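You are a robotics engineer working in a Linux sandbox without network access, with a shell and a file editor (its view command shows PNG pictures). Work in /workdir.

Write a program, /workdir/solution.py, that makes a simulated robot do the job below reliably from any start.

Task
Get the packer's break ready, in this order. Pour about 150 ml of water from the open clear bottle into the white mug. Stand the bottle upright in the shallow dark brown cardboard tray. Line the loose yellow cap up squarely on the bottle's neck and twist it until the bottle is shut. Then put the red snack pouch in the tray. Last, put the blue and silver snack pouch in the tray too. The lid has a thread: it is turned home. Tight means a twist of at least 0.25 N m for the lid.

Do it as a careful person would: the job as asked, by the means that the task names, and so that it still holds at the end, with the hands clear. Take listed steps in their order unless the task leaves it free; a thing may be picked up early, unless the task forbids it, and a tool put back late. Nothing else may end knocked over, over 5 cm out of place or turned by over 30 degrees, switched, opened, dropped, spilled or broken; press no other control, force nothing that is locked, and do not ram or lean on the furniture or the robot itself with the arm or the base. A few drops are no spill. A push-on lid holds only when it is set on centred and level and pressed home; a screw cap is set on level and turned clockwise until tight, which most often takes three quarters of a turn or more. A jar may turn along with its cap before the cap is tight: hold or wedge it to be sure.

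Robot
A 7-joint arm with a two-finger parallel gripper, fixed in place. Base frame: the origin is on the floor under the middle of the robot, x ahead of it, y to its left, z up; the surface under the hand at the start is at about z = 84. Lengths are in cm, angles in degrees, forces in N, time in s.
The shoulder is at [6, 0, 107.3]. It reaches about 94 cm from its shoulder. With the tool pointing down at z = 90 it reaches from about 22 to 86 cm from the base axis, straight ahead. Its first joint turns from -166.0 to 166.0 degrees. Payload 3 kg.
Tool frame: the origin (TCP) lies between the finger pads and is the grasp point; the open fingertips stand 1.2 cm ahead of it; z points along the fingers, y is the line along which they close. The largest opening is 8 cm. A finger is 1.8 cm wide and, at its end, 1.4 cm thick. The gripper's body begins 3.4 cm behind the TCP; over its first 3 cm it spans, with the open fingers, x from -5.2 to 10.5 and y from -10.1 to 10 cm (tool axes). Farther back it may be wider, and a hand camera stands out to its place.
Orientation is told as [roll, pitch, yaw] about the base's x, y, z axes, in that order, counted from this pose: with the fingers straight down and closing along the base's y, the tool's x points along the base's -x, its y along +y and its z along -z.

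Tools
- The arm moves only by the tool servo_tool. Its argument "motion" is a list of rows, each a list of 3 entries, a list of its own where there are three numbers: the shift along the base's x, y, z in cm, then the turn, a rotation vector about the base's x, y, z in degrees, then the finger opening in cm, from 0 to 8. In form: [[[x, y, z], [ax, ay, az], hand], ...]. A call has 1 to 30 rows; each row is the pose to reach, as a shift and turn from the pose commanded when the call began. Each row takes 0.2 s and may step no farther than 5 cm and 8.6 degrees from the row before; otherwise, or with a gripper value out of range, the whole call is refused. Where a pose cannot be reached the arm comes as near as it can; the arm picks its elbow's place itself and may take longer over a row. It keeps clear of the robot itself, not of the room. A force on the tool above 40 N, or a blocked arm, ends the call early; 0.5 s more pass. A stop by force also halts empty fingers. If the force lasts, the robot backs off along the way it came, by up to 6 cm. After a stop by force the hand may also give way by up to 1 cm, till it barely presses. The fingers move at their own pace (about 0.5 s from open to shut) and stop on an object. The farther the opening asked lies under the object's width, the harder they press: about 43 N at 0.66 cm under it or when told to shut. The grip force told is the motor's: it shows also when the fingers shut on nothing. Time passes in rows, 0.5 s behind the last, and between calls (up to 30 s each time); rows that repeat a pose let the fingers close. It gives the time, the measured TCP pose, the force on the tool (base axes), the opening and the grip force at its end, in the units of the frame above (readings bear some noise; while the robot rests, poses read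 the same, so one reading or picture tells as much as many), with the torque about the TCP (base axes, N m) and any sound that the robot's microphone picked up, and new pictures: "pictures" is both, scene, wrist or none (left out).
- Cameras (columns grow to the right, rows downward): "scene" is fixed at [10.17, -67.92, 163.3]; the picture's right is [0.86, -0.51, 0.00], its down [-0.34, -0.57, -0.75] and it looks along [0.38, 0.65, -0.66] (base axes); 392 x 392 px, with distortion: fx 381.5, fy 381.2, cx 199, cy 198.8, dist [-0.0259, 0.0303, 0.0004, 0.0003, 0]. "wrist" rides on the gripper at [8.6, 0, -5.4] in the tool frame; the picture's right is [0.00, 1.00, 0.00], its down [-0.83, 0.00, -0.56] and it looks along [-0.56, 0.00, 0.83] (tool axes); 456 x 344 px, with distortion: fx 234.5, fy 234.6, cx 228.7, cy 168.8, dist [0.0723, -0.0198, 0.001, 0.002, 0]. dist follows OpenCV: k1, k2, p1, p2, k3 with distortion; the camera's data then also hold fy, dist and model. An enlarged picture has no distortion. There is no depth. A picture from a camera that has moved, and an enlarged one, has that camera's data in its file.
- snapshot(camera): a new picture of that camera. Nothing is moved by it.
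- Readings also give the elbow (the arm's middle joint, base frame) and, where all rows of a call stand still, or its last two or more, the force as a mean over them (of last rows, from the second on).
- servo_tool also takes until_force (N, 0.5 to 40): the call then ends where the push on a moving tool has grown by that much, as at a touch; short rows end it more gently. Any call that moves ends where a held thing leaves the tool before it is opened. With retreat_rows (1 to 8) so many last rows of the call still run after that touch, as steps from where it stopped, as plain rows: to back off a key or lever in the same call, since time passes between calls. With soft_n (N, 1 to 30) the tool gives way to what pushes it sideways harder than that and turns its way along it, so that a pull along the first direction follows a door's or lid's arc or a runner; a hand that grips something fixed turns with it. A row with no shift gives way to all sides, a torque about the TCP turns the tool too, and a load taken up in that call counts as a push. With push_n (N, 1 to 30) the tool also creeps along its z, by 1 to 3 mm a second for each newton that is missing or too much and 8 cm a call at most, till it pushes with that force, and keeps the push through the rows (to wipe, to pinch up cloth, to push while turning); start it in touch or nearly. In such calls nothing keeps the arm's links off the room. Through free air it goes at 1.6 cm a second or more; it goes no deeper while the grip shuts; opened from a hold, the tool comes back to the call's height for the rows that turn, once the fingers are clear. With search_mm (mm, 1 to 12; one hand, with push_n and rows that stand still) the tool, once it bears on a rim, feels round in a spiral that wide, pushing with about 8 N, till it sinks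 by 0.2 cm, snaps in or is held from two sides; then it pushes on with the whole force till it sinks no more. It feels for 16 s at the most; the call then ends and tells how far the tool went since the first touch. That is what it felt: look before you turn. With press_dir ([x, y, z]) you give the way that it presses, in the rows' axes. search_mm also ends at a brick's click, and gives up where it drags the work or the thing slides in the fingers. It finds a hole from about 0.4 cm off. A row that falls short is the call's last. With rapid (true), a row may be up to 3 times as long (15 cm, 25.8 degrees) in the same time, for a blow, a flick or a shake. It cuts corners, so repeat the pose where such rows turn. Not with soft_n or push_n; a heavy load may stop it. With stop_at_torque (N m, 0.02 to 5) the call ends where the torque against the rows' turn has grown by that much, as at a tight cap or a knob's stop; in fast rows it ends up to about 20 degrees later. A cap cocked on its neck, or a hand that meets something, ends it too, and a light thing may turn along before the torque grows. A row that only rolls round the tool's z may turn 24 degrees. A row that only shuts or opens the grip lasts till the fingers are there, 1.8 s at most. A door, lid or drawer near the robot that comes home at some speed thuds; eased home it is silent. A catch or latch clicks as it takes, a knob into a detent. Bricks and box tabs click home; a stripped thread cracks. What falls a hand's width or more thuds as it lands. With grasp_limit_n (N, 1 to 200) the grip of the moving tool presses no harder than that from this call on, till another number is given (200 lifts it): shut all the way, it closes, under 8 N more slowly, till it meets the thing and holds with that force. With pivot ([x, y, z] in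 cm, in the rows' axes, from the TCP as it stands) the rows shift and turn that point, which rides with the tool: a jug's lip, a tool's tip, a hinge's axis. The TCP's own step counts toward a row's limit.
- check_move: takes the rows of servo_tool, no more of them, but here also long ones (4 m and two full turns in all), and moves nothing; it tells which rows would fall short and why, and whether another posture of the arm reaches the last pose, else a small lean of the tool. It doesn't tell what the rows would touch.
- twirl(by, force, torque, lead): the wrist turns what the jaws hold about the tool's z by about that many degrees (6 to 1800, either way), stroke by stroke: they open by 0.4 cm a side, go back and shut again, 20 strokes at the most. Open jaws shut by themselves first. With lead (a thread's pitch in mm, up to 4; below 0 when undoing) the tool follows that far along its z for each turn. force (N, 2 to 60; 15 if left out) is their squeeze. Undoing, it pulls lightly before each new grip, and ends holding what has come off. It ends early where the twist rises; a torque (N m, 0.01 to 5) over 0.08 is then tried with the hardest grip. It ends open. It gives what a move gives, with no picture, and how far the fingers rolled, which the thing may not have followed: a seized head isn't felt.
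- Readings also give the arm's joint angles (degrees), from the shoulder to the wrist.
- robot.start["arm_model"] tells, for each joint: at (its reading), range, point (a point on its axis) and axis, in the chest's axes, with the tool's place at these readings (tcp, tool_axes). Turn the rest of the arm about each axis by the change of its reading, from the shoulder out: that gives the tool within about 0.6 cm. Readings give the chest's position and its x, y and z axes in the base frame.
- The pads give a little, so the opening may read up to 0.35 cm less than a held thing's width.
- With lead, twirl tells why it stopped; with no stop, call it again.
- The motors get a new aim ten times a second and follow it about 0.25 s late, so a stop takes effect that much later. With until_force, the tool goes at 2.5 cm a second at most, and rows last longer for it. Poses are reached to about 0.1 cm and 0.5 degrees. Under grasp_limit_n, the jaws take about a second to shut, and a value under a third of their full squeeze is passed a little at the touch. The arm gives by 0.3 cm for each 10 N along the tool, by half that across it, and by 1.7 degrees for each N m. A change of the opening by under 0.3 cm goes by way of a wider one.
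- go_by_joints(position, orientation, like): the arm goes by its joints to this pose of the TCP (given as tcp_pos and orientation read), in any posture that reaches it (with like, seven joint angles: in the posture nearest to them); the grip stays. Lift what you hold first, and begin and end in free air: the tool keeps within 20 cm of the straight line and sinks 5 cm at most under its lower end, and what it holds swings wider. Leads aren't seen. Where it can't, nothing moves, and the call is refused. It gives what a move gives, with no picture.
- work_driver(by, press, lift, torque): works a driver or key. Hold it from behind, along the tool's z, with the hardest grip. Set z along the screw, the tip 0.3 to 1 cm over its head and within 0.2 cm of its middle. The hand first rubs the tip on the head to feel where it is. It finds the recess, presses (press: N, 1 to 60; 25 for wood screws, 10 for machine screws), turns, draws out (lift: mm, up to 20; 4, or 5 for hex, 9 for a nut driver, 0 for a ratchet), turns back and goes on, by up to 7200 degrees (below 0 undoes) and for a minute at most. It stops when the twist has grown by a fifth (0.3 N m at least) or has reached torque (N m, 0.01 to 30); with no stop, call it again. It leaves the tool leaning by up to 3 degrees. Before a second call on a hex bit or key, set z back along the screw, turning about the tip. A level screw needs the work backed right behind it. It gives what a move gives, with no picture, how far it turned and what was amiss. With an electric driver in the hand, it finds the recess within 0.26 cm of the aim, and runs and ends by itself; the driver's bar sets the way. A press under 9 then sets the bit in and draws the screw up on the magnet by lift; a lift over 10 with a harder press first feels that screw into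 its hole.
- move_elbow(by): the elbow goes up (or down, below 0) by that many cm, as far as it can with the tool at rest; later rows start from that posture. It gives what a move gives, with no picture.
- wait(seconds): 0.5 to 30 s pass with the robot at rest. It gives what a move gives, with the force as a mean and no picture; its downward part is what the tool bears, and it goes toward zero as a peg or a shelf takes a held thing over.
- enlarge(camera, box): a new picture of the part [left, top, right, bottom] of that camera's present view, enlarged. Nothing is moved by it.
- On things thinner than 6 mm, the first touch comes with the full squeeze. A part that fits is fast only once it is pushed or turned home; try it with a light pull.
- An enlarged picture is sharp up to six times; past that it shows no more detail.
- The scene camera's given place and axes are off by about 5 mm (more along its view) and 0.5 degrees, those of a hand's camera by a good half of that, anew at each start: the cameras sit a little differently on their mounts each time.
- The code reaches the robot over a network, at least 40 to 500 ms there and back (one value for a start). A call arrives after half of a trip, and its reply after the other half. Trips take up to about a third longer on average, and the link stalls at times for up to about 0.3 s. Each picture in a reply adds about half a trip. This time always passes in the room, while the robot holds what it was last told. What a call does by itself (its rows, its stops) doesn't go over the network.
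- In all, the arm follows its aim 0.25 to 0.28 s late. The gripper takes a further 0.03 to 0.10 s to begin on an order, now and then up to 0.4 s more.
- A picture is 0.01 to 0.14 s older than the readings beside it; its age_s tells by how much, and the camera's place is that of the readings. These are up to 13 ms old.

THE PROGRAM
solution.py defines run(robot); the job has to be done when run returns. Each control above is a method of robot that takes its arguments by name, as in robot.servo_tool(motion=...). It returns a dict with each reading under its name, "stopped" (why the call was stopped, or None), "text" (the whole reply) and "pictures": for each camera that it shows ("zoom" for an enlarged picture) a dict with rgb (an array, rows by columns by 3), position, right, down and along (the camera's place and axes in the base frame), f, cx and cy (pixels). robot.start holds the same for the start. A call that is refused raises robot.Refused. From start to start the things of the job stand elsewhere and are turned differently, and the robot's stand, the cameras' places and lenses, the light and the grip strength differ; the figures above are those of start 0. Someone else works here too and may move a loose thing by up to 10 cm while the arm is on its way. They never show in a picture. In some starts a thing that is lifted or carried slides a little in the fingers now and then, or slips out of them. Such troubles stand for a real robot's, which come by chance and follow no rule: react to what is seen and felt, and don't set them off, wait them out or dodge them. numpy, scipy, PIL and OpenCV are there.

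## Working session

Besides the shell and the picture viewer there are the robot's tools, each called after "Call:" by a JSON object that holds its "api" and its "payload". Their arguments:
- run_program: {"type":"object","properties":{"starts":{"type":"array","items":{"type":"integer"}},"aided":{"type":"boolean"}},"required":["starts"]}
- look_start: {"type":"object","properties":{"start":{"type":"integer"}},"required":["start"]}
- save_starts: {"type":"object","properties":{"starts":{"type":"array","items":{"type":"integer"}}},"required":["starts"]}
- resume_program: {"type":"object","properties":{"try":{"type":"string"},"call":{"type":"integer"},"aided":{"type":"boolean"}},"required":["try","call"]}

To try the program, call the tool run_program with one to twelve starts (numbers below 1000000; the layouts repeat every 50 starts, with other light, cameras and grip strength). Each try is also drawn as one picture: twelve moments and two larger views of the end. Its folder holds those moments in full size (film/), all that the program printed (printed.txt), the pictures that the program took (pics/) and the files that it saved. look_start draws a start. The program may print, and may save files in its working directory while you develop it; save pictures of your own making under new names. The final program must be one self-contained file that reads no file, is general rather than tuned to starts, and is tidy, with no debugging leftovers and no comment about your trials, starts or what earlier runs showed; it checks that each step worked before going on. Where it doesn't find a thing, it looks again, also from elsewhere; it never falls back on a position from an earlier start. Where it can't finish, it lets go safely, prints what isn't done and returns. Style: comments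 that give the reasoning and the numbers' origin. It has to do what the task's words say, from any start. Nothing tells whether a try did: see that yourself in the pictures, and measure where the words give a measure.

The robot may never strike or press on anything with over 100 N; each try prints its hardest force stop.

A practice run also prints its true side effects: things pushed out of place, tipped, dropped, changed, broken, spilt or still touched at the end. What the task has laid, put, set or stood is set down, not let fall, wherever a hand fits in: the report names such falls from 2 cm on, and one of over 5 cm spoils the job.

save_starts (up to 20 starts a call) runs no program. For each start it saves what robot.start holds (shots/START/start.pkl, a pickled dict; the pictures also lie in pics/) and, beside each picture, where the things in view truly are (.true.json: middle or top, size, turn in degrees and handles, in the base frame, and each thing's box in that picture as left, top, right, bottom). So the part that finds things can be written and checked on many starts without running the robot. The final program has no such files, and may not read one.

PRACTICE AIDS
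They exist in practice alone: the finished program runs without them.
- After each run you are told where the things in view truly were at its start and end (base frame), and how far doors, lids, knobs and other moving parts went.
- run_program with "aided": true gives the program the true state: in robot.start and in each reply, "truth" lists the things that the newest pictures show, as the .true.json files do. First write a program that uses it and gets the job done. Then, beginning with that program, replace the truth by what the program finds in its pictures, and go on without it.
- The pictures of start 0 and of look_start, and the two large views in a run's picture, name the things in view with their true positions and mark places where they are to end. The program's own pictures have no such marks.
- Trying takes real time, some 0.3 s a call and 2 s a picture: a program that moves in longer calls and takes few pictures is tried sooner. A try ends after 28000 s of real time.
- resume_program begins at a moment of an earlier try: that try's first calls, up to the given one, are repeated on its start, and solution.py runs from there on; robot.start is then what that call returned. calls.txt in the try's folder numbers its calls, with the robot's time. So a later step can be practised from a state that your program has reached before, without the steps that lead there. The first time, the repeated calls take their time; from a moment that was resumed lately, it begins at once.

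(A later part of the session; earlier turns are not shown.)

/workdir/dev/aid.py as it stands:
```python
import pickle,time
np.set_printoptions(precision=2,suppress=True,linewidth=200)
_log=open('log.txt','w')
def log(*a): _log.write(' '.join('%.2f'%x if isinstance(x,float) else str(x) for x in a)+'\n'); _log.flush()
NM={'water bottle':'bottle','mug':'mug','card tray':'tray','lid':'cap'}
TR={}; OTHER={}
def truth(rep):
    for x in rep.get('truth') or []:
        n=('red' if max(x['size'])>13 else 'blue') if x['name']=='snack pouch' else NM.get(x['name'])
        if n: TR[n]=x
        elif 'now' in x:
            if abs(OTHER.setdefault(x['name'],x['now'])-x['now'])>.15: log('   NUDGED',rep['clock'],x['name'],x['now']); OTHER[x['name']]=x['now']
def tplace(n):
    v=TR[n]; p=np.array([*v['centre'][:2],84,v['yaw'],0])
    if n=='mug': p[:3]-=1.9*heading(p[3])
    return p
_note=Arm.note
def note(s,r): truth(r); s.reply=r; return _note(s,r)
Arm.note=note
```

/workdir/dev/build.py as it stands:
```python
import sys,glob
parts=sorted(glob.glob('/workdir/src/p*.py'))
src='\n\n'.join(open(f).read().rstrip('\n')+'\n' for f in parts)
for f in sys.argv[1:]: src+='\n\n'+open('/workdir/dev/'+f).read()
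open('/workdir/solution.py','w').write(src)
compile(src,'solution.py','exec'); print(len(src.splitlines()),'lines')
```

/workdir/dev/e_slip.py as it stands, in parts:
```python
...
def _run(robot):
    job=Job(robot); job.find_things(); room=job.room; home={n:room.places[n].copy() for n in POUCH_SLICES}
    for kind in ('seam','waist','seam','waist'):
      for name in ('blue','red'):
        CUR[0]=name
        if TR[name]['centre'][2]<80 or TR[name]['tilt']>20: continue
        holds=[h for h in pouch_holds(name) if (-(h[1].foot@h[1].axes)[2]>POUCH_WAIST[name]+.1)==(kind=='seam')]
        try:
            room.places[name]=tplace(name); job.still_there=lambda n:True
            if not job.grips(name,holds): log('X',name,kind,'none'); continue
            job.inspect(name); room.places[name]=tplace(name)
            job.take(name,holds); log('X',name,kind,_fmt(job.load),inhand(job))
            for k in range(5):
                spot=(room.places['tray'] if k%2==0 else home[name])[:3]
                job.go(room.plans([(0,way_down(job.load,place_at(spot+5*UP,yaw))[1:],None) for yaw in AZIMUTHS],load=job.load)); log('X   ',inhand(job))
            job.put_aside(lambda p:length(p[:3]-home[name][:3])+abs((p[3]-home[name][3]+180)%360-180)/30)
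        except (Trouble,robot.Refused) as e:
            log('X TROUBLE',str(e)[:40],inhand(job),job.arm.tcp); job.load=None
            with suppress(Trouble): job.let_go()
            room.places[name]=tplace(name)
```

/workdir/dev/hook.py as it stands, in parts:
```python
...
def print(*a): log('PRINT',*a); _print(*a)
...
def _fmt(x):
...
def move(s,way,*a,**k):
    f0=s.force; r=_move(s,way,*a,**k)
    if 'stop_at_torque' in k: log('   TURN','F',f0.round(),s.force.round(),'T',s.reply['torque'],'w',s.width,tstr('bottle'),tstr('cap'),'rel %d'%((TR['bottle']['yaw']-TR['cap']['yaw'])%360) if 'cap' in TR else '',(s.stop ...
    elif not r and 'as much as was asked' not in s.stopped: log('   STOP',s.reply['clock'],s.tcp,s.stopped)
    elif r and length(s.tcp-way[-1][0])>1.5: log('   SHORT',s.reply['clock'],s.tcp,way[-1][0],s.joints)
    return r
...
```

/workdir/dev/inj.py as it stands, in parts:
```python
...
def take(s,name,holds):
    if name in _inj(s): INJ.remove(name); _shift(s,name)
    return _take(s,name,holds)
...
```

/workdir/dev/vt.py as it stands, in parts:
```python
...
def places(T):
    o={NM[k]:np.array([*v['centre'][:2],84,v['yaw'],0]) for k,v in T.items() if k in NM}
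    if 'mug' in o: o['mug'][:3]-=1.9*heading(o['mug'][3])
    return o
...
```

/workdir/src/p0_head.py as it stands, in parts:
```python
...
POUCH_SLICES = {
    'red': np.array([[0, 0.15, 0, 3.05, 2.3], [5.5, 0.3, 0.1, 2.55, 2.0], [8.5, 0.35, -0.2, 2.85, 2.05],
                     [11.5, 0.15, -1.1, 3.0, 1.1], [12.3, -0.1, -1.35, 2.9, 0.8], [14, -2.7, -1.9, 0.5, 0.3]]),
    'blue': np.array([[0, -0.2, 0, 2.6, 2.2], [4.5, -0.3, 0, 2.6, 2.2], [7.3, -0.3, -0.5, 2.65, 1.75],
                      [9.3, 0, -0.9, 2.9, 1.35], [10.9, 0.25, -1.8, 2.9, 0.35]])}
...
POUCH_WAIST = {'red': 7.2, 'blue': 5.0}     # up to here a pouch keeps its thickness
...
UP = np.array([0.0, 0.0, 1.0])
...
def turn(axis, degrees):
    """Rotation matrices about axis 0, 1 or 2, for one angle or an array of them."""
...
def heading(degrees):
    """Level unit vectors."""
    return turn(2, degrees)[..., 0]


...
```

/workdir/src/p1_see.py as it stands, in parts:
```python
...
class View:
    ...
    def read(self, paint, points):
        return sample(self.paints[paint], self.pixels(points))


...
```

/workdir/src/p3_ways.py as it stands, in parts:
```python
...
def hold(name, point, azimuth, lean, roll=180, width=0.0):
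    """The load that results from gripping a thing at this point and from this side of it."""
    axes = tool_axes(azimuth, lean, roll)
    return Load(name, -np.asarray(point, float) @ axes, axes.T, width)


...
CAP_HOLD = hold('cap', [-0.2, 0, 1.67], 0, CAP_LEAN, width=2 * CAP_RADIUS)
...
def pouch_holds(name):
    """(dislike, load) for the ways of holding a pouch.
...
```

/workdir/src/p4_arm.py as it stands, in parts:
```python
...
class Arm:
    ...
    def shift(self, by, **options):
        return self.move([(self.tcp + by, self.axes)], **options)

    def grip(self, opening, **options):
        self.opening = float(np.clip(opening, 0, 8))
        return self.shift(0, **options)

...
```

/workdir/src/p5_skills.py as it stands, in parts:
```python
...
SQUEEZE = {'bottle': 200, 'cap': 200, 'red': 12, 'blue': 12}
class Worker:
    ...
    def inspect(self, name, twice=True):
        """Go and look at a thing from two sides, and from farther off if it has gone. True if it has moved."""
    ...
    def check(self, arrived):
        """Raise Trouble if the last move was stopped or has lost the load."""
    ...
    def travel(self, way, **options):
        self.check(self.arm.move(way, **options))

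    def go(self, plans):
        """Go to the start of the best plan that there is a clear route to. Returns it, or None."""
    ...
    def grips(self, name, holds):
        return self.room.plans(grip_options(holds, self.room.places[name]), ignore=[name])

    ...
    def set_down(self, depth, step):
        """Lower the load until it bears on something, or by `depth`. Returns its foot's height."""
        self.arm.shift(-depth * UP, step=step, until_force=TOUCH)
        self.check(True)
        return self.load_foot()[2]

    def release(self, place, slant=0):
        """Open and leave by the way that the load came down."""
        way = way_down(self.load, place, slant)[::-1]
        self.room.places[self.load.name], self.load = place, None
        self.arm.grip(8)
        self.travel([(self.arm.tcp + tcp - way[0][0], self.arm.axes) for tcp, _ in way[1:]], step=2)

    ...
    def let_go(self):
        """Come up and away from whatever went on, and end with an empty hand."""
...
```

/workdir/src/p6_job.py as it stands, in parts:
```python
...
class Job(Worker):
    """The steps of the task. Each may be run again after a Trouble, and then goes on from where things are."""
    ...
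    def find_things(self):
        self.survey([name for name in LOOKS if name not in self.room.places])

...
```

Call:
{"api": "run_program", "payload": {"starts": [217,204,127,132], "aided": true}}

```text
start 217: the program ran to its end; ended at 250 s after 146 calls; force stops 1, the hardest at 40 N; side effects: snack was dropped, not set down; snack was dropped, not set down; snack pouch was let fall 17 cm into its place; snack pouch was let fall 26 cm into its place; picture: runs/026_start217/film.png
truly, at the start (base frame, cm): water bottle middle [33.0, 33.3, 94.6], turned 96.0 degrees; mug middle [62.8, 16.0, 88.7], turned 42.0 degrees; card tray inside top [66.9, 42.5, 84.4], turned -99.0 degrees; snack pouch middle [35.0, 53.0, 91.1], turned 54.0 degrees; card tray middle [66.9, 42.5, 86.7], turned -99.0 degrees; snack pouch middle [49.9, 7.5, 89.5], turned 170.0 degrees
truly, at the end (base frame, cm): water bottle middle [33.0, 33.3, 94.6], turned 96.0 degrees; mug middle [62.6, 16.2, 88.7], turned 46.0 degrees; card tray inside top [67.1, 42.3, 84.4], turned -99.0 degrees; snack pouch middle [68.6, 34.7, 89.9], turned 102.0 degrees; card tray middle [67.1, 42.3, 86.7], turned -99.0 degrees; snack pouch middle [71.0, 23.1, 85.9], turned -9.0 degrees; small carton left flap middle [78.4, 22.7, 99.0], turned to 108.0 degrees (shut 0.0, open 110.0); small carton front flap middle [79.0, 11.2, 99.5], turned to 104.0 degrees (shut 0.0, open 110.0); small carton back flap middle [89.4, 19.8, 99.5], turned to 102.0 degrees (shut 0.0, open 110.0); small carton right flap middle [89.8, 8.8, 99.1], turned to 98.0 degrees (shut 0.0, open 110.0); small carton middle [84.2, 15.6, 90.2], turned -50.0 degrees
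truly, parts that move: small carton left flap turns from 0 (shut) to 110 (open) degrees: 108 at the start, 108 to 108 on the way, 108 at the end; small carton front flap turns from 0 (shut) to 110 (open) degrees: 104 at the start, 104 to 104 on the way, 104 at the end; small carton back flap turns from 0 (shut) to 110 (open) degrees: 102 at the start, 102 to 102 on the way, 102 at the end; small carton right flap turns from 0 (shut) to 110 (open) degrees: 98 at the start, 98 to 98 on the way, 98 at the end; ctrl key slides from 0 (shut) to 3 (open) mm: -0 at the start, -0 to -0 on the way, -0 at the end; shift key slides from 0 (shut) to 3 (open) mm: -0 at the start, -0 to -0 on the way, -0 at the end; alt key slides from 0 (shut) to 3 (open) mm: -0 at the start, -0 to -0 on the way, -0 at the end; z key slides from 0 (shut) to 3 (open) mm: -0 at the start, -0 to -0 on the way, -0 at the end

start 204: the program ran to its end; ended at 200 s after 115 calls; force stops 0; side effects: snack was dropped, not set down; snack pouch was let fall 10 cm into its place; snack pouch was let fall 3 cm into its place; picture: runs/026_start204/film.png
truly, at the start (base frame, cm): water bottle middle [25.6, 40.7, 94.6], turned -105.0 degrees; mug middle [44.2, 33.8, 88.7], turned 52.0 degrees; card tray inside top [56.9, 53.6, 84.4], turned 37.0 degrees; snack pouch middle [37.1, 65.9, 91.1], turned 104.0 degrees; card tray middle [56.9, 53.6, 86.7], turned 37.0 degrees; snack pouch middle [54.6, 29.7, 89.5], turned 15.0 degrees; lid middle [22.6, 50.9, 84.6], turned -45.0 degrees
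truly, at the end (base frame, cm): water bottle middle [25.6, 40.7, 94.6], turned -105.0 degrees; mug middle [44.2, 33.8, 88.7], turned 52.0 degrees; card tray inside top [57.5, 53.2, 84.4], turned 36.0 degrees; snack pouch middle [48.3, 64.8, 86.4], turned 87.0 degrees; card tray middle [57.5, 53.2, 86.7], turned 36.0 degrees; snack pouch middle [62.4, 21.9, 86.5], turned 53.0 degrees; small carton left flap middle [73.4, 32.0, 99.0], turned to 108.0 degrees (shut 0.0, open 110.0); small carton front flap middle [75.1, 20.6, 99.5], turned to 104.0 degrees (shut 0.0, open 110.0); small carton back flap middle [84.6, 30.2, 99.5], turned to 102.0 degrees (shut 0.0, open 110.0); small carton middle [79.9, 25.5, 90.2], turned -45.0 degrees; small carton right flap middle [86.1, 19.3, 99.1], turned to 98.0 degrees (shut 0.0, open 110.0)
truly, parts that move: small carton front flap turns from 0 (shut) to 110 (open) degrees: 104 at the start, 104 to 104 on the way, 104 at the end; small carton left flap turns from 0 (shut) to 110 (open) degrees: 108 at the start, 108 to 108 on the way, 108 at the end; small carton back flap turns from 0 (shut) to 110 (open) degrees: 102 at the start, 102 to 102 on the way, 102 at the end; small carton right flap turns from 0 (shut) to 110 (open) degrees: 98 at the start, 98 to 98 on the way, 98 at the end; huge carton right flap turns from 0 (shut) to 150 (open) degrees: 241 at the start, 241 to 241 on the way, 241 at the end; wide carton right flap turns from 0 (shut) to 150 (open) degrees: 226.2 at the start, 226.2 to 226.2 on the way, 226.2 at the end; ochre carton right flap turns from 0 (shut) to 150 (open) degrees: 217.2 at the start, 217.2 to 217.2 on the way, 217.2 at the end; large carton right flap turns from 0 (shut) to 150 (open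) degrees: 214.3 at the start, 214.3 to 214.3 on the way, 214.3 at the end

start 127: the program ran to its end; ended at 228 s after 122 calls; force stops 0; side effects: snack was dropped, not set down; snack pouch was let fall 21 cm into its place; picture: runs/026_start127/film.png
truly, at the start (base frame, cm): water bottle middle [34.9, 25.6, 94.6], turned -47.0 degrees; mug middle [44.3, 14.9, 88.7], turned -177.0 degrees; card tray inside top [78.8, 41.0, 84.4], turned 6.0 degrees; snack pouch middle [46.6, 64.7, 91.1], turned -54.0 degrees; card tray middle [78.8, 41.0, 86.7], turned 6.0 degrees; snack pouch middle [67.1, -3.1, 89.5], turned 17.0 degrees; lid middle [26.1, 40.3, 84.6], turned -45.0 degrees
truly, at the end (base frame, cm): water bottle middle [34.9, 25.6, 94.6], turned -47.0 degrees; mug middle [44.3, 14.9, 88.7], turned -177.0 degrees; card tray inside top [78.7, 40.7, 84.4], turned 6.0 degrees; snack pouch middle [80.3, 41.0, 86.7], turned 116.0 degrees; card tray middle [78.7, 40.7, 86.7], turned 6.0 degrees; snack pouch middle [82.8, -6.1, 86.5], turned 94.0 degrees; small carton front flap middle [78.6, 10.1, 99.5], turned to 104.0 degrees (shut 0.0, open 110.0); small carton right flap middle [89.6, 8.7, 99.1], turned to 98.0 degrees (shut 0.0, open 110.0); small carton left flap middle [76.9, 21.4, 99.0], turned to 108.0 degrees (shut 0.0, open 110.0); small carton back flap middle [88.2, 19.6, 99.5], turned to 102.0 degrees (shut 0.0, open 110.0); small carton middle [83.4, 14.9, 90.2], turned -45.0 degrees
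truly, parts that move: small carton front flap turns from 0 (shut) to 110 (open) degrees: 104 at the start, 104 to 104 on the way, 104 at the end; small carton left flap turns from 0 (shut) to 110 (open) degrees: 108 at the start, 108 to 108 on the way, 108 at the end; small carton right flap turns from 0 (shut) to 110 (open) degrees: 98 at the start, 98 to 98 on the way, 98 at the end; small carton back flap turns from 0 (shut) to 110 (open) degrees: 102 at the start, 102 to 102 on the way, 102 at the end; wide carton right flap turns from 0 (shut) to 150 (open) degrees: 226.2 at the start, 226.2 to 226.2 on the way, 226.2 at the end; huge carton right flap turns from 0 (shut) to 150 (open) degrees: 241 at the start, 241 to 241 on the way, 241 at the end; ochre carton right flap turns from 0 (shut) to 150 (open) degrees: 217.2 at the start, 217.2 to 217.2 on the way, 217.2 at the end; large carton right flap turns from 0 (shut) to 150 (open) degrees: 214.3 at the start, 214.3 to 214.3 on the way, 214.3 at the end

start 132: the program ran to its end; ended at 221 s after 126 calls; force stops 0; side effects: snack on the floor; snack was dropped, not set down; picture: runs/026_start132/film.png
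truly, at the start (base frame, cm): water bottle middle [40.9, 19.6, 94.6], turned 82.0 degrees; mug middle [55.7, -20.2, 88.7], turned -174.0 degrees; card tray inside top [82.8, 32.8, 84.4], turned 44.0 degrees; snack pouch middle [53.8, 26.7, 91.1], turned 81.0 degrees; card tray middle [82.8, 32.8, 86.7], turned 44.0 degrees; snack pouch middle [77.8, -39.4, 89.5], turned 111.0 degrees
truly, at the end (base frame, cm): water bottle middle [40.9, 19.6, 94.6], turned 82.0 degrees; card tray inside top [82.8, 32.8, 84.4], turned 44.0 degrees; snack pouch middle [53.6, 26.6, 91.1], turned 90.0 degrees; card tray middle [82.8, 32.8, 86.7], turned 44.0 degrees; snack pouch middle [1.0, -98.8, 1.9], turned 137.0 degrees; ochre carton right flap middle [43.7, 56.9, 110.3], turned to 217.2 degrees (shut 0.0, open 150.0); wide carton right flap middle [45.9, 56.7, 104.0], turned to 226.2 degrees (shut 0.0, open 150.0); huge carton right flap middle [45.6, 55.1, 97.5], turned to 241.0 degrees (shut 0.0, open 150.0); large carton right flap middle [42.4, 58.9, 113.9], turned to 214.3 degrees (shut 0.0, open 150.0); tall carton right flap middle [40.6, 60.5, 117.8], turned to 213.3 degrees (shut 0.0, open 150.0); lid middle [36.8, 8.5, 84.6], turned -45.0 degrees
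truly, parts that move: tall carton right flap turns from 0 (shut) to 150 (open) degrees: 213.3 at the start, 213.3 to 213.3 on the way, 213.3 at the end; large carton right flap turns from 0 (shut) to 150 (open) degrees: 214.3 at the start, 214.3 to 214.3 on the way, 214.3 at the end; ochre carton right flap turns from 0 (shut) to 150 (open) degrees: 217.2 at the start, 217.2 to 217.2 on the way, 217.2 at the end; wide carton right flap turns from 0 (shut) to 150 (open) degrees: 226.2 at the start, 226.2 to 226.2 on the way, 226.2 at the end; tall carton front flap turns from 0 (shut) to 150 (open) degrees: 211.3 at the start, 211.3 to 211.3 on the way, 211.3 at the end; large carton front flap turns from 0 (shut) to 150 (open) degrees: 213.3 at the start, 213.3 to 213.3 on the way, 213.3 at the end; small carton front flap turns from 0 (shut) to 110 (open) degrees: 104 at the start, 104 to 104 on the way, 104 at the end; small carton left flap turns from 0 (shut) to 110 (open) degrees: 108 at the start, 108 to 108 on the way, 108 at the end
```

```bash
cd /workdir; cat > dev/xs.py <<'E'
import sys,glob,re,numpy as np
for f in sorted(glob.glob('/workdir/runs/%s*/log.txt'%sys.argv[1])):
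    print('\n==',f.split('/')[-2],end=''); last=None
    for l in open(f):
        m=re.search(r'X (.*?)(\d+):\[(.*?)\] y(\S+) t(\S+) w(\S+) f(\S+)(.*)',l)
        if not m: continue
        v=np.r_[np.array(m.group(3).split(),float),float(m.group(4))/12,float(m.group(5))/12]
        s=re.sub(r'\s+',' ',m.group(0)[2:])
        if m.group(1).strip(): print('\n'+s,end=''); last=v
        elif abs(v-last).max()>.21: print(' >'+s,end=''); last=v
E
python3 dev/xs.py 026
```

```text
== 026_start127
blue seam blue:90/0 104:[-0.6 -0.1 2.4] y0 t0 w5.98 f11
red seam red:-90/20 160:[-0.6 -0.1 4.4] y0 t0 w6.05 f10 > 178:[-0.7 -0.6 4.6] y0 t6 w5.84 f11
TROUBLE the red is not in the fingers 182:[-6.3 1.2 25. ] y10 t94 w1.34 f0 [ 77.6 41.37 112.4 ]
blue waist blue:-150/76 220:[0.6 0. 1. ] y59 t0 w4.96 f11
TROUBLE the blue is not in the fingers 224:[-16.6 13.1 14.4] y-41 t90 w0.00 f8 [ 66.56 -3.89 106.17]
== 026_start132
blue seam blue:-90/20 98:[1.4 0.1 2.1] y-1 t0 w6.01 f10 > 111:[1.6 0.4 2.5] y-1 t7 w5.93 f10 > 117:[1.4 0.7 2.9] y7 t15 w5.70 f10
TROUBLE the blue is not in the fingers 120:[ 62.2 -102.7 103.5] y84 t107 w2.71 f0 [ 76.25 -28.71 122.18]
red seam red:-90/0 151:[ 0.9 -0.1 3.9] y0 t1 w5.99 f10
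red seam red:-90/0 199:[ 0.9 -0.1 4. ] y0 t0 w5.97 f10
== 026_start204
blue seam blue:90/0 101:[-0.7 -0.1 2.5] y0 t0 w5.99 f12
TROUBLE the red is not in the fingers 166:[-5.1 4.1 22.1] y-16 t91 w1.80 f0 [ 37.96 66.56 106.96]
TROUBLE the blue is not in the fingers 197:[10. -3.7 17.2] y26 t90 w1.52 f0 [ 54.58 28.99 103.73]
== 026_start217
blue seam blue:-90/20 85:[-0.3 0.1 2.8] y0 t0 w6.05 f11 > 95:[-0.2 0.3 3. ] y-3 t2 w5.98 f11
red seam red:-90/20 146:[-0.5 -0.1 4.5] y0 t0 w6.06 f11 > 158:[-0.5 -0.4 4.6] y0 t4 w5.92 f10
TROUBLE the red is not in the fingers 165:[-14. -0.8 18.9] y87 t58 w3.59 f0 [ 67.74 41.38 112.45]
blue waist blue:150/76 194:[ 0.6 -0.1 0.3] y-59 t0 w4.76 f9 > 204:[-0.1 -0. 0.4] y-63 t2 w4.56 f11 > 217:[-0.8 -0.1 0.5] y-68 t4 w4.29 f10 > 228:[-1.3 -0.1 0.5] y-69 t7 w4.16 f11 > 239:[-1.4 -0.2 0.6] y-73 t8 w4.04 f10
TROUBLE the blue is not in the fingers 248:[-27.9 -0.9 4.7] y-6 t103 w1.68 f0 [ 70.61 20.48 114.03]
```

```bash
cd /workdir/dev; cat > e_width.py <<'E'
def _run(robot):
    job=Job(robot); job.find_things(); room=job.room; arm=job.arm
    for name in ('blue','red'):
        job.inspect(name)
        for sides in ((90,-90),(0,180),(45,-135),(135,-45)):
            room.places[name]=p=tplace(name)
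            H=[(0,hold(name,np.array([0,-.2,4.5])-.3*heading(s),s,72,width=5)) for s in sides]
            plan=job.go(job.grips(name,H))
            if not plan: log('X',name,sides,'none'); continue
            job.travel(plan.way[1:4]); tcp,axes=plan.way[-1]; o=[]
            for h in np.arange(4.5,POUCH_SLICES[name][-1,0]-(1 if sides[0]==90 else 2.5),.8):
                if not arm.move([(tcp+(h-4.5)*UP,axes)],until_force=5): o.append('hit')
                arm.grip(0,grasp_limit_n=8); t=TR[name]; c=(np.array(t['centre'])-arm.tcp)@arm.axes
                o.append('%.1f:%.2f(%.1f,%d,%d)'%(h,arm.width,c[1],(t['yaw']-p[3]+180)%360-180,t['tilt'])); arm.grip(8)
            log('X',name,_fmt(plan.details[0]),' '.join(o)); job.travel(plan.way[2::-1])
E
cd ..; python3 dev/build.py aid.py hook.py e_width.py
```

```text
1778 lines
```

Call:
{"api": "run_program", "payload": {"starts": [17], "aided": true}}

```text
start 17: the program ran to its end; ended at 339 s after 196 calls; force stops 0; side effects: none; picture: runs/027_start17/film.png
truly, at the start (base frame, cm): water bottle middle [33.0, 33.3, 94.6], turned 96.0 degrees; mug middle [62.8, 16.0, 88.7], turned 41.0 degrees; card tray inside top [66.9, 42.4, 84.4], turned -99.0 degrees; snack pouch middle [35.1, 53.0, 91.1], turned 54.0 degrees; card tray middle [66.9, 42.4, 86.7], turned -99.0 degrees; snack pouch middle [49.9, 7.4, 89.5], turned 170.0 degrees; lid middle [26.2, 40.3, 84.6], turned -45.0 degrees
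truly, at the end (base frame, cm): water bottle middle [33.0, 33.3, 94.6], turned 96.0 degrees; mug middle [62.8, 16.0, 88.7], turned 41.0 degrees; card tray inside top [66.9, 42.4, 84.4], turned -99.0 degrees; snack pouch middle [32.9, 53.7, 91.1], turned 39.0 degrees; card tray middle [66.9, 42.4, 86.7], turned -99.0 degrees; snack pouch middle [50.4, 9.6, 89.5], turned 119.0 degrees; lid middle [26.2, 40.3, 84.6], turned -45.0 degrees; huge carton right flap middle [35.0, 86.9, 97.5], turned to 241.0 degrees (shut 0.0, open 150.0); ochre carton right flap middle [33.1, 88.7, 110.3], turned to 217.2 degrees (shut 0.0, open 150.0); wide carton right flap middle [35.3, 88.5, 104.0], turned to 226.2 degrees (shut 0.0, open 150.0); large carton right flap middle [31.8, 90.7, 113.9], turned to 214.3 degrees (shut 0.0, open 150.0); tall carton right flap middle [30.1, 92.3, 117.8], turned to 213.3 degrees (shut 0.0, open 150.0)
truly, parts that move: small carton front flap turns from 0 (shut) to 110 (open) degrees: 104 at the start, 104 to 104 on the way, 104 at the end; small carton left flap turns from 0 (shut) to 110 (open) degrees: 108 at the start, 108 to 108 on the way, 108 at the end; small carton back flap turns from 0 (shut) to 110 (open) degrees: 102 at the start, 102 to 102 on the way, 102 at the end; small carton right flap turns from 0 (shut) to 110 (open) degrees: 98 at the start, 98 to 98 on the way, 98 at the end; huge carton right flap turns from 0 (shut) to 150 (open) degrees: 241 at the start, 241 to 241 on the way, 241 at the end; wide carton right flap turns from 0 (shut) to 150 (open) degrees: 226.2 at the start, 226.2 to 226.2 on the way, 226.2 at the end; ochre carton right flap turns from 0 (shut) to 150 (open) degrees: 217.2 at the start, 217.2 to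 217.2 on the way, 217.2 at the end; large carton right flap turns from 0 (shut) to 150 (open) degrees: 214.3 at the start, 214.3 to 214.3 on the way, 214.3 at the end
```

```bash
cd /workdir; grep -o "X .*\|Error.*" runs/027*/log.txt
```

```text
X blue blue:90/72 4.5:5.77(-0.2,-1,0) 5.3:5.58(-0.2,-1,0) 6.1:5.45(-0.1,-1,0) 6.9:5.81(-0.2,-1,0) 7.7:5.95(-0.1,-1,0) 8.5:6.06(-0.1,-1,0) 9.3:0.01(-1.7,-21,0)
X blue blue:0/72 4.5:4.86(0.1,0,0) 5.3:4.67(0.1,0,0) 6.1:4.46(0.2,0,0) 6.9:4.20(0.3,1,0) 7.7:3.82(0.3,1,0)
X blue (45, -135) none
X blue blue:135/72 4.5:4.93(-0.2,-1,0) 5.3:4.81(-0.1,-1,0) 6.1:4.66(-0.1,-1,0) 6.9:4.58(-0.0,-3,5) 7.7:4.31(0.1,-7,12)
X red red:-90/72 4.5:5.45(-0.2,0,0) 5.3:5.35(-0.2,0,0) 6.1:5.28(-0.2,0,0) 6.9:5.21(-0.2,0,0) 7.7:5.16(-0.1,1,0) 8.5:5.26(-0.3,1,1) 9.3:5.70(-0.3,1,0) 10.1:5.90(-0.2,1,0) 10.9:6.01(-0.1,2,0) 11.7:5.90(-0.2,2,0) 12.5:3.07(1.1,-9,8)
X red (0, 180) none
X red (45, -135) none
X red red:135/72 4.5:5.07(0.1,-1,0) 5.3:5.01(0.2,-1,0) 6.1:4.91(0.1,-1,0) 6.9:4.82(0.1,-1,0) 7.7:4.69(0.1,-2,0) 8.5:4.15(0.2,-12,1) 9.3:3.86(0.3,-18,5) 10.1:4.10(0.0,-12,2) 10.9:3.70(-0.2,-14,2)
```

```bash
cd /workdir/dev; python3 - <<'E'
s=open('e_slip.py').read()
s=s.replace("for kind in ('seam','waist','seam','waist'):","for kind in (12,5,12):").replace("holds=[h for h in pouch_holds(name) if (-(h[1].foot@h[1].axes)[2]>POUCH_WAIST[name]+.1)==(kind=='seam')]",
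 "SQUEEZE[name]=kind; holds=[(l/20,hold(name,np.array(dict(red=[.35,-.2,8.2],blue=[-.3,-.3,6.2])[name])-.1*heading(s),s,l,width=5.3)) for s,l in((-90,40),(-90,55),(-90,72),(90,78))]").replace('range(5)','range(7)')
open('e_slip2.py','w').write(s)
E
cd ..; python3 dev/build.py aid.py hook.py e_slip2.py
```

```text
1788 lines
```

Call:
{"api": "run_program", "payload": {"starts": [217,204,127,132], "aided": true}}

```text
start 217: the program ran to its end; ended at 306 s after 171 calls; force stops 0; side effects: snack on the floor; snack was dropped, not set down; snack pouch was let fall 21 cm into its place; picture: runs/028_start217/film.png
truly, at the start (base frame, cm): water bottle middle [33.0, 33.3, 94.6], turned 96.0 degrees; mug middle [62.8, 16.0, 88.7], turned 42.0 degrees; card tray inside top [66.9, 42.5, 84.4], turned -99.0 degrees; snack pouch middle [35.0, 53.0, 91.1], turned 54.0 degrees; card tray middle [66.9, 42.5, 86.7], turned -99.0 degrees; snack pouch middle [49.9, 7.5, 89.5], turned 170.0 degrees
truly, at the end (base frame, cm): water bottle middle [33.0, 33.3, 94.6], turned 96.0 degrees; mug middle [62.8, 16.0, 88.7], turned 42.0 degrees; card tray inside top [66.9, 42.5, 84.4], turned -99.0 degrees; snack pouch middle [21.4, 59.9, 85.9], turned 30.0 degrees; card tray middle [66.9, 42.5, 86.7], turned -99.0 degrees; snack pouch middle [22.2, -35.3, 2.5], turned -91.0 degrees; lid middle [26.1, 40.3, 84.6], turned -45.0 degrees; ochre carton right flap middle [33.1, 88.8, 110.3], turned to 217.2 degrees (shut 0.0, open 150.0); wide carton right flap middle [35.2, 88.5, 104.0], turned to 226.2 degrees (shut 0.0, open 150.0); large carton right flap middle [31.8, 90.7, 113.9], turned to 214.3 degrees (shut 0.0, open 150.0); huge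 carton right flap middle [34.1, 87.6, 96.9], turned to 247.5 degrees (shut 0.0, open 150.0)
truly, parts that move: small carton left flap turns from 0 (shut) to 110 (open) degrees: 108 at the start, 108 to 108 on the way, 108 at the end; small carton front flap turns from 0 (shut) to 110 (open) degrees: 104 at the start, 104 to 104 on the way, 104 at the end; small carton back flap turns from 0 (shut) to 110 (open) degrees: 102 at the start, 102 to 102 on the way, 102 at the end; small carton right flap turns from 0 (shut) to 110 (open) degrees: 98 at the start, 98 to 98 on the way, 98 at the end; ctrl key slides from 0 (shut) to 3 (open) mm: -0 at the start, -0 to -0 on the way, -0 at the end; shift key slides from 0 (shut) to 3 (open) mm: -0 at the start, -0 to -0 on the way, -0 at the end; alt key slides from 0 (shut) to 3 (open) mm: -0 at the start, -0 to -0 on the way, -0 at the end; z key slides from 0 (shut) to 3 (open) mm: -0 at the start, -0 to -0 on the way, -0 at the end

start 204: the program ran to its end; ended at 327 s after 177 calls; force stops 0; side effects: none; picture: runs/028_start204/film.png
truly, at the start (base frame, cm): water bottle middle [25.6, 40.7, 94.6], turned -105.0 degrees; mug middle [44.2, 33.8, 88.7], turned 52.0 degrees; card tray inside top [56.9, 53.6, 84.4], turned 37.0 degrees; snack pouch middle [37.1, 65.9, 91.1], turned 104.0 degrees; card tray middle [56.9, 53.6, 86.7], turned 37.0 degrees; snack pouch middle [54.6, 29.7, 89.5], turned 15.0 degrees; lid middle [22.6, 50.9, 84.6], turned -45.0 degrees
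truly, at the end (base frame, cm): water bottle middle [25.6, 40.7, 94.6], turned -105.0 degrees; mug middle [44.2, 33.8, 88.7], turned 52.0 degrees; card tray inside top [56.9, 53.6, 84.4], turned 37.0 degrees; snack pouch middle [43.1, 75.9, 86.4], turned 147.0 degrees; card tray middle [56.9, 53.6, 86.7], turned 37.0 degrees; snack pouch middle [54.0, 30.3, 89.5], turned 50.0 degrees; small carton left flap middle [73.4, 32.0, 99.0], turned to 108.0 degrees (shut 0.0, open 110.0); small carton front flap middle [75.1, 20.6, 99.5], turned to 104.0 degrees (shut 0.0, open 110.0); small carton back flap middle [84.6, 30.2, 99.5], turned to 102.0 degrees (shut 0.0, open 110.0); small carton middle [79.9, 25.5, 90.2], turned -45.0 degrees; small carton right flap middle [86.1, 19.3, 99.1], turned to 98.0 degrees (shut 0.0, open 110.0)
truly, parts that move: small carton front flap turns from 0 (shut) to 110 (open) degrees: 104 at the start, 104 to 104 on the way, 104 at the end; small carton left flap turns from 0 (shut) to 110 (open) degrees: 108 at the start, 108 to 108 on the way, 108 at the end; small carton back flap turns from 0 (shut) to 110 (open) degrees: 102 at the start, 102 to 102 on the way, 102 at the end; small carton right flap turns from 0 (shut) to 110 (open) degrees: 98 at the start, 98 to 98 on the way, 98 at the end; huge carton right flap turns from 0 (shut) to 150 (open) degrees: 241 at the start, 241 to 241 on the way, 241 at the end; wide carton right flap turns from 0 (shut) to 150 (open) degrees: 226.2 at the start, 226.2 to 226.2 on the way, 226.2 at the end; ochre carton right flap turns from 0 (shut) to 150 (open) degrees: 217.2 at the start, 217.2 to 217.2 on the way, 217.2 at the end; large carton right flap turns from 0 (shut) to 150 (open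) degrees: 214.3 at the start, 214.3 to 214.3 on the way, 214.3 at the end

start 127: the program ran to its end; ended at 385 s after 191 calls; force stops 0; side effects: none; picture: runs/028_start127/film.png
truly, at the start (base frame, cm): water bottle middle [34.9, 25.6, 94.6], turned -47.0 degrees; mug middle [44.3, 14.9, 88.7], turned -177.0 degrees; card tray inside top [78.8, 41.0, 84.4], turned 6.0 degrees; snack pouch middle [46.6, 64.7, 91.1], turned -54.0 degrees; card tray middle [78.8, 41.0, 86.7], turned 6.0 degrees; snack pouch middle [67.1, -3.1, 89.5], turned 17.0 degrees; lid middle [26.1, 40.3, 84.6], turned -45.0 degrees
truly, at the end (base frame, cm): water bottle middle [34.9, 25.6, 94.6], turned -47.0 degrees; mug middle [44.3, 14.9, 88.7], turned -177.0 degrees; card tray inside top [78.8, 41.0, 84.4], turned 6.0 degrees; snack pouch middle [46.5, 63.8, 91.1], turned -51.0 degrees; card tray middle [78.8, 41.0, 86.7], turned 6.0 degrees; snack pouch middle [14.4, 46.2, 85.9], turned 69.0 degrees; wide carton right flap middle [35.2, 88.5, 104.0], turned to 226.2 degrees (shut 0.0, open 150.0); ochre carton right flap middle [33.1, 88.8, 110.3], turned to 217.2 degrees (shut 0.0, open 150.0); huge carton right flap middle [35.0, 86.9, 97.5], turned to 241.0 degrees (shut 0.0, open 150.0); large carton right flap middle [31.8, 90.7, 113.9], turned to 214.3 degrees (shut 0.0, open 150.0); tall carton right flap middle [30.0, 92.3, 117.8], turned to 213.3 degrees (shut 0.0, open 150.0)
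truly, parts that move: small carton front flap turns from 0 (shut) to 110 (open) degrees: 104 at the start, 104 to 104 on the way, 104 at the end; small carton left flap turns from 0 (shut) to 110 (open) degrees: 108 at the start, 108 to 108 on the way, 108 at the end; small carton right flap turns from 0 (shut) to 110 (open) degrees: 98 at the start, 98 to 98 on the way, 98 at the end; small carton back flap turns from 0 (shut) to 110 (open) degrees: 102 at the start, 102 to 102 on the way, 102 at the end; ctrl key slides from 0 (shut) to 3 (open) mm: -0 at the start, -0 to -0 on the way, -0 at the end; alt key slides from 0 (shut) to 3 (open) mm: -0 at the start, -0 to -0 on the way, -0 at the end; shift key slides from 0 (shut) to 3 (open) mm: -0 at the start, -0 to -0 on the way, -0 at the end; caps key slides from 0 (shut) to 3 (open) mm: -0 at the start, -0 to -0 on the way, -0 at the end

start 132: the program ran to its end; ended at 126 s after 71 calls; force stops 0; side effects: none; picture: runs/028_start132/film.png
truly, at the start (base frame, cm): water bottle middle [40.9, 19.6, 94.6], turned 82.0 degrees; mug middle [55.7, -20.2, 88.7], turned -174.0 degrees; card tray inside top [82.8, 32.8, 84.4], turned 44.0 degrees; snack pouch middle [53.8, 26.7, 91.1], turned 81.0 degrees; card tray middle [82.8, 32.8, 86.7], turned 44.0 degrees; snack pouch middle [77.8, -39.4, 89.5], turned 111.0 degrees
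truly, at the end (base frame, cm): water bottle middle [40.9, 19.6, 94.6], turned 82.0 degrees; mug middle [55.7, -20.2, 88.7], turned -174.0 degrees; card tray inside top [82.8, 32.8, 84.4], turned 44.0 degrees; snack pouch middle [53.8, 26.7, 91.1], turned 81.0 degrees; card tray middle [82.8, 32.8, 86.7], turned 44.0 degrees; snack pouch middle [78.0, -19.3, 86.5], turned -28.0 degrees; small carton front flap middle [89.5, -22.0, 99.5], turned to 104.0 degrees (shut 0.0, open 110.0); small carton left flap middle [87.7, -10.7, 99.0], turned to 108.0 degrees (shut 0.0, open 110.0); small carton right flap middle [100.4, -23.3, 99.1], turned to 98.0 degrees (shut 0.0, open 110.0); small carton back flap middle [99.0, -12.4, 99.5], turned to 102.0 degrees (shut 0.0, open 110.0)
truly, parts that move: tall carton right flap turns from 0 (shut) to 150 (open) degrees: 213.3 at the start, 213.3 to 213.3 on the way, 213.3 at the end; large carton right flap turns from 0 (shut) to 150 (open) degrees: 214.3 at the start, 214.3 to 214.3 on the way, 214.3 at the end; ochre carton right flap turns from 0 (shut) to 150 (open) degrees: 217.2 at the start, 217.2 to 217.2 on the way, 217.2 at the end; wide carton right flap turns from 0 (shut) to 150 (open) degrees: 226.2 at the start, 226.2 to 226.2 on the way, 226.2 at the end; tall carton front flap turns from 0 (shut) to 150 (open) degrees: 211.3 at the start, 211.3 to 211.3 on the way, 211.3 at the end; large carton front flap turns from 0 (shut) to 150 (open) degrees: 213.3 at the start, 213.3 to 213.3 on the way, 213.3 at the end; small carton front flap turns from 0 (shut) to 110 (open) degrees: 104 at the start, 104 to 104 on the way, 104 at the end; small carton left flap turns from 0 (shut) to 110 (open) degrees: 108 at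 the start, 108 to 108 on the way, 108 at the end
```

```bash
cd /workdir; python3 dev/xs.py 028; grep -c none runs/028*/log.txt
```

```text
== 028_start127
blue 12 blue:90/40 114:[-0.5 -0.1 0.4] y0 t0 w5.48 f11 > 149:[-0.9 -0. 0.3] y-5 t4 w5.36 f10
TROUBLE the blue is not in the fingers 160:[-81. -6.4 -5.7] y6 t103 w0.00 f6 [ 70.15 10.58 133.48]
red 12 red:-90/78 193:[-1.3 -0.2 0.5] y2 t3 w5.22 f12
red 5 red:-90/78 269:[-0.9 -0.2 0.5] y0 t1 w5.19 f6 > 296:[-2.6 -0.1 1.1] y-8 t11 w5.61 f5
red 12 red:-90/78 341:[-1. -0.2 0.8] y1 t2 w5.13 f11 > 356:[-0.8 -0.2 0.7] y9 t3 w4.94 f11
== 028_start132
blue 12 blue:90/40 112:[-1.2 0. 0.6] y-8 t4 w5.27 f10 > 119:[-1.5 0. 0.4] y-15 t5 w5.03 f9
TROUBLE the blue is not in the fingers 123:[-12.4 -10.9 36.6] y32 t90 w1.78 f0 [ 71.03 -35.81 122.4 ]
== 028_start204
blue 12 blue:-90/78 117:[-0.6 0.1 0.7] y0 t1 w5.37 f12 > 127:[-0.6 0.1 0.8] y3 t1 w5.36 f12 > 131:[-0.7 0.1 0.9] y6 t2 w5.34 f11 > 146:[-0.6 0.1 1.2] y13 t2 w5.11 f12
red 12 red:90/40 204:[-0.6 0.2 0.7] y1 t2 w5.13 f12
TROUBLE the red is not in the fingers 238:[-9.8 -0.3 9.9] y59 t0 w2.83 f0 [ 37.24 66.32 104.98]
TROUBLE the hand met something short of the blue 264:[-1.9 -0.4 2.5] y0 t0 w8.00 f0 [53.6 30.07 92.65]
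TROUBLE the red is not in the fingers 299:[-8. 1.6 19.6] y-2 t91 w2.29 f0 [ 35.98 66.86 104.21]
TROUBLE the hand met something short of the blue 323:[-1.8 -0.3 2. ] y0 t0 w8.01 f0 [53.9 29.99 92.17]
== 028_start217
blue 12 blue:90/40 99:[-1. -0.1 0.6] y-4 t3 w5.35 f11 > 104:[-1.3 0. 0.5] y-13 t4 w5.14 f10 > 108:[-1.4 0.1 0.4] y-17 t5 w4.99 f11
red 12 red:90/40 172:[-0.7 0.1 0.7] y0 t3 w5.13 f11 > 179:[-0.8 0.1 0.7] y6 t2 w5.02 f11
blue 5 blue:90/40 246:[-0.6 -0.1 0.3] y0 t0 w5.46 f7 > 258:[-1. -0. 0.4] y-1 t3 w5.36 f4
TROUBLE the blue is not in the fingers 262:[-98.7 -30.8 51.3] y54 t71 w2.97 f0 [ 55.73 11.34 108.17]
red 5 red:90/40 292:[-0.9 0.2 0.7] y5 t2 w5.06 f4 > 295:[-1.1 0.2 0.6] y8 t2 w4.96 f3 > 301:[-1.3 0.2 0.8] y13 t7 w4.89 f3
TROUBLE the red is not in the fingers 304:[-27.4 1.9 7.3] y-30 t100 w2.91 f0 [ 36.29 53.37 109.35]runs/028_start127/log.txt:0
runs/028_start132/log.txt:3
runs/028_start204/log.txt:0
runs/028_start217/log.txt:0
```

```bash
cd /workdir/dev; cat > e_slip3.py <<'E'
def inhand(job):
    n=CUR[0]; a=job.arm; c=(np.array(TR[n]['centre'])-a.tcp); az=np.degrees(np.arctan2(a.axes[1,2],a.axes[0,2])); c=c@turn(2,az)
    yaw=(TR[n]['yaw']-az+180)%360-180
    return '%.0f:%s y%d t%d w%.2f f%.0f'%(a.reply['clock'],c.round(1),yaw,TR[n]['tilt'],a.width,a.squeeze)
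CUR=[0]
def _run(robot):
    job=Job(robot); job.find_things(); room=job.room; arm=job.arm; job.still_there=lambda n:True
    for name,kind,force in (('blue','thin',12),('red','thin',12),('blue','thin',40),('red','thin',40),('cap','',200),('blue','seam',40),('red','seam',40)):
        CUR[0]=name; SQUEEZE[name]=force
        if name in TR and (TR[name]['centre'][2]<80 or TR[name]['tilt']>20): continue
        if name=='cap': holds=[(0,CAP_HOLD)]
        elif kind=='thin': holds=[(abs(k)/5,hold(name,np.array(dict(red=[.3,0,5.5],blue=[-.3,0,4.2])[name])-.4*heading(s+k),s+k,72,width=4.4)) for s in(0,180) for k in(0,15,-15,30,-30,45,-45)]
        else: holds=[(l/20,hold(name,np.array(dict(red=[.35,-.2,8.2],blue=[-.3,-.3,6.2])[name])+.2*heading(s),s,l,width=5.3)) for s,l in((-90,55),(-90,72),(90,82))]
        try:
            job.inspect(name); room.places[name]=tplace(name)
            if not job.grips(name,holds): log('X',name,kind,'none'); continue
            job.take(name,holds); arm.shift(-6*UP); log('X',name,kind,force,_fmt(job.load),inhand(job))
            for k in range(50):
                job.check(arm.shift(np.array([0,0,3.*(-1)**k]))); log('X   ',inhand(job))
            job.set_down(10,.5); job.release(tplace(name))
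        except (Trouble,robot.Refused) as e:
            log('X TROUBLE',str(e)[:40],inhand(job),job.arm.tcp); job.load=None
            with suppress(Trouble): job.let_go()
            room.places[name]=tplace(name)
E
cd ..; python3 dev/build.py aid.py hook.py e_slip3.py; sed -i 's/>.21/>.16/' dev/xs.py
```

```text
1787 lines
```

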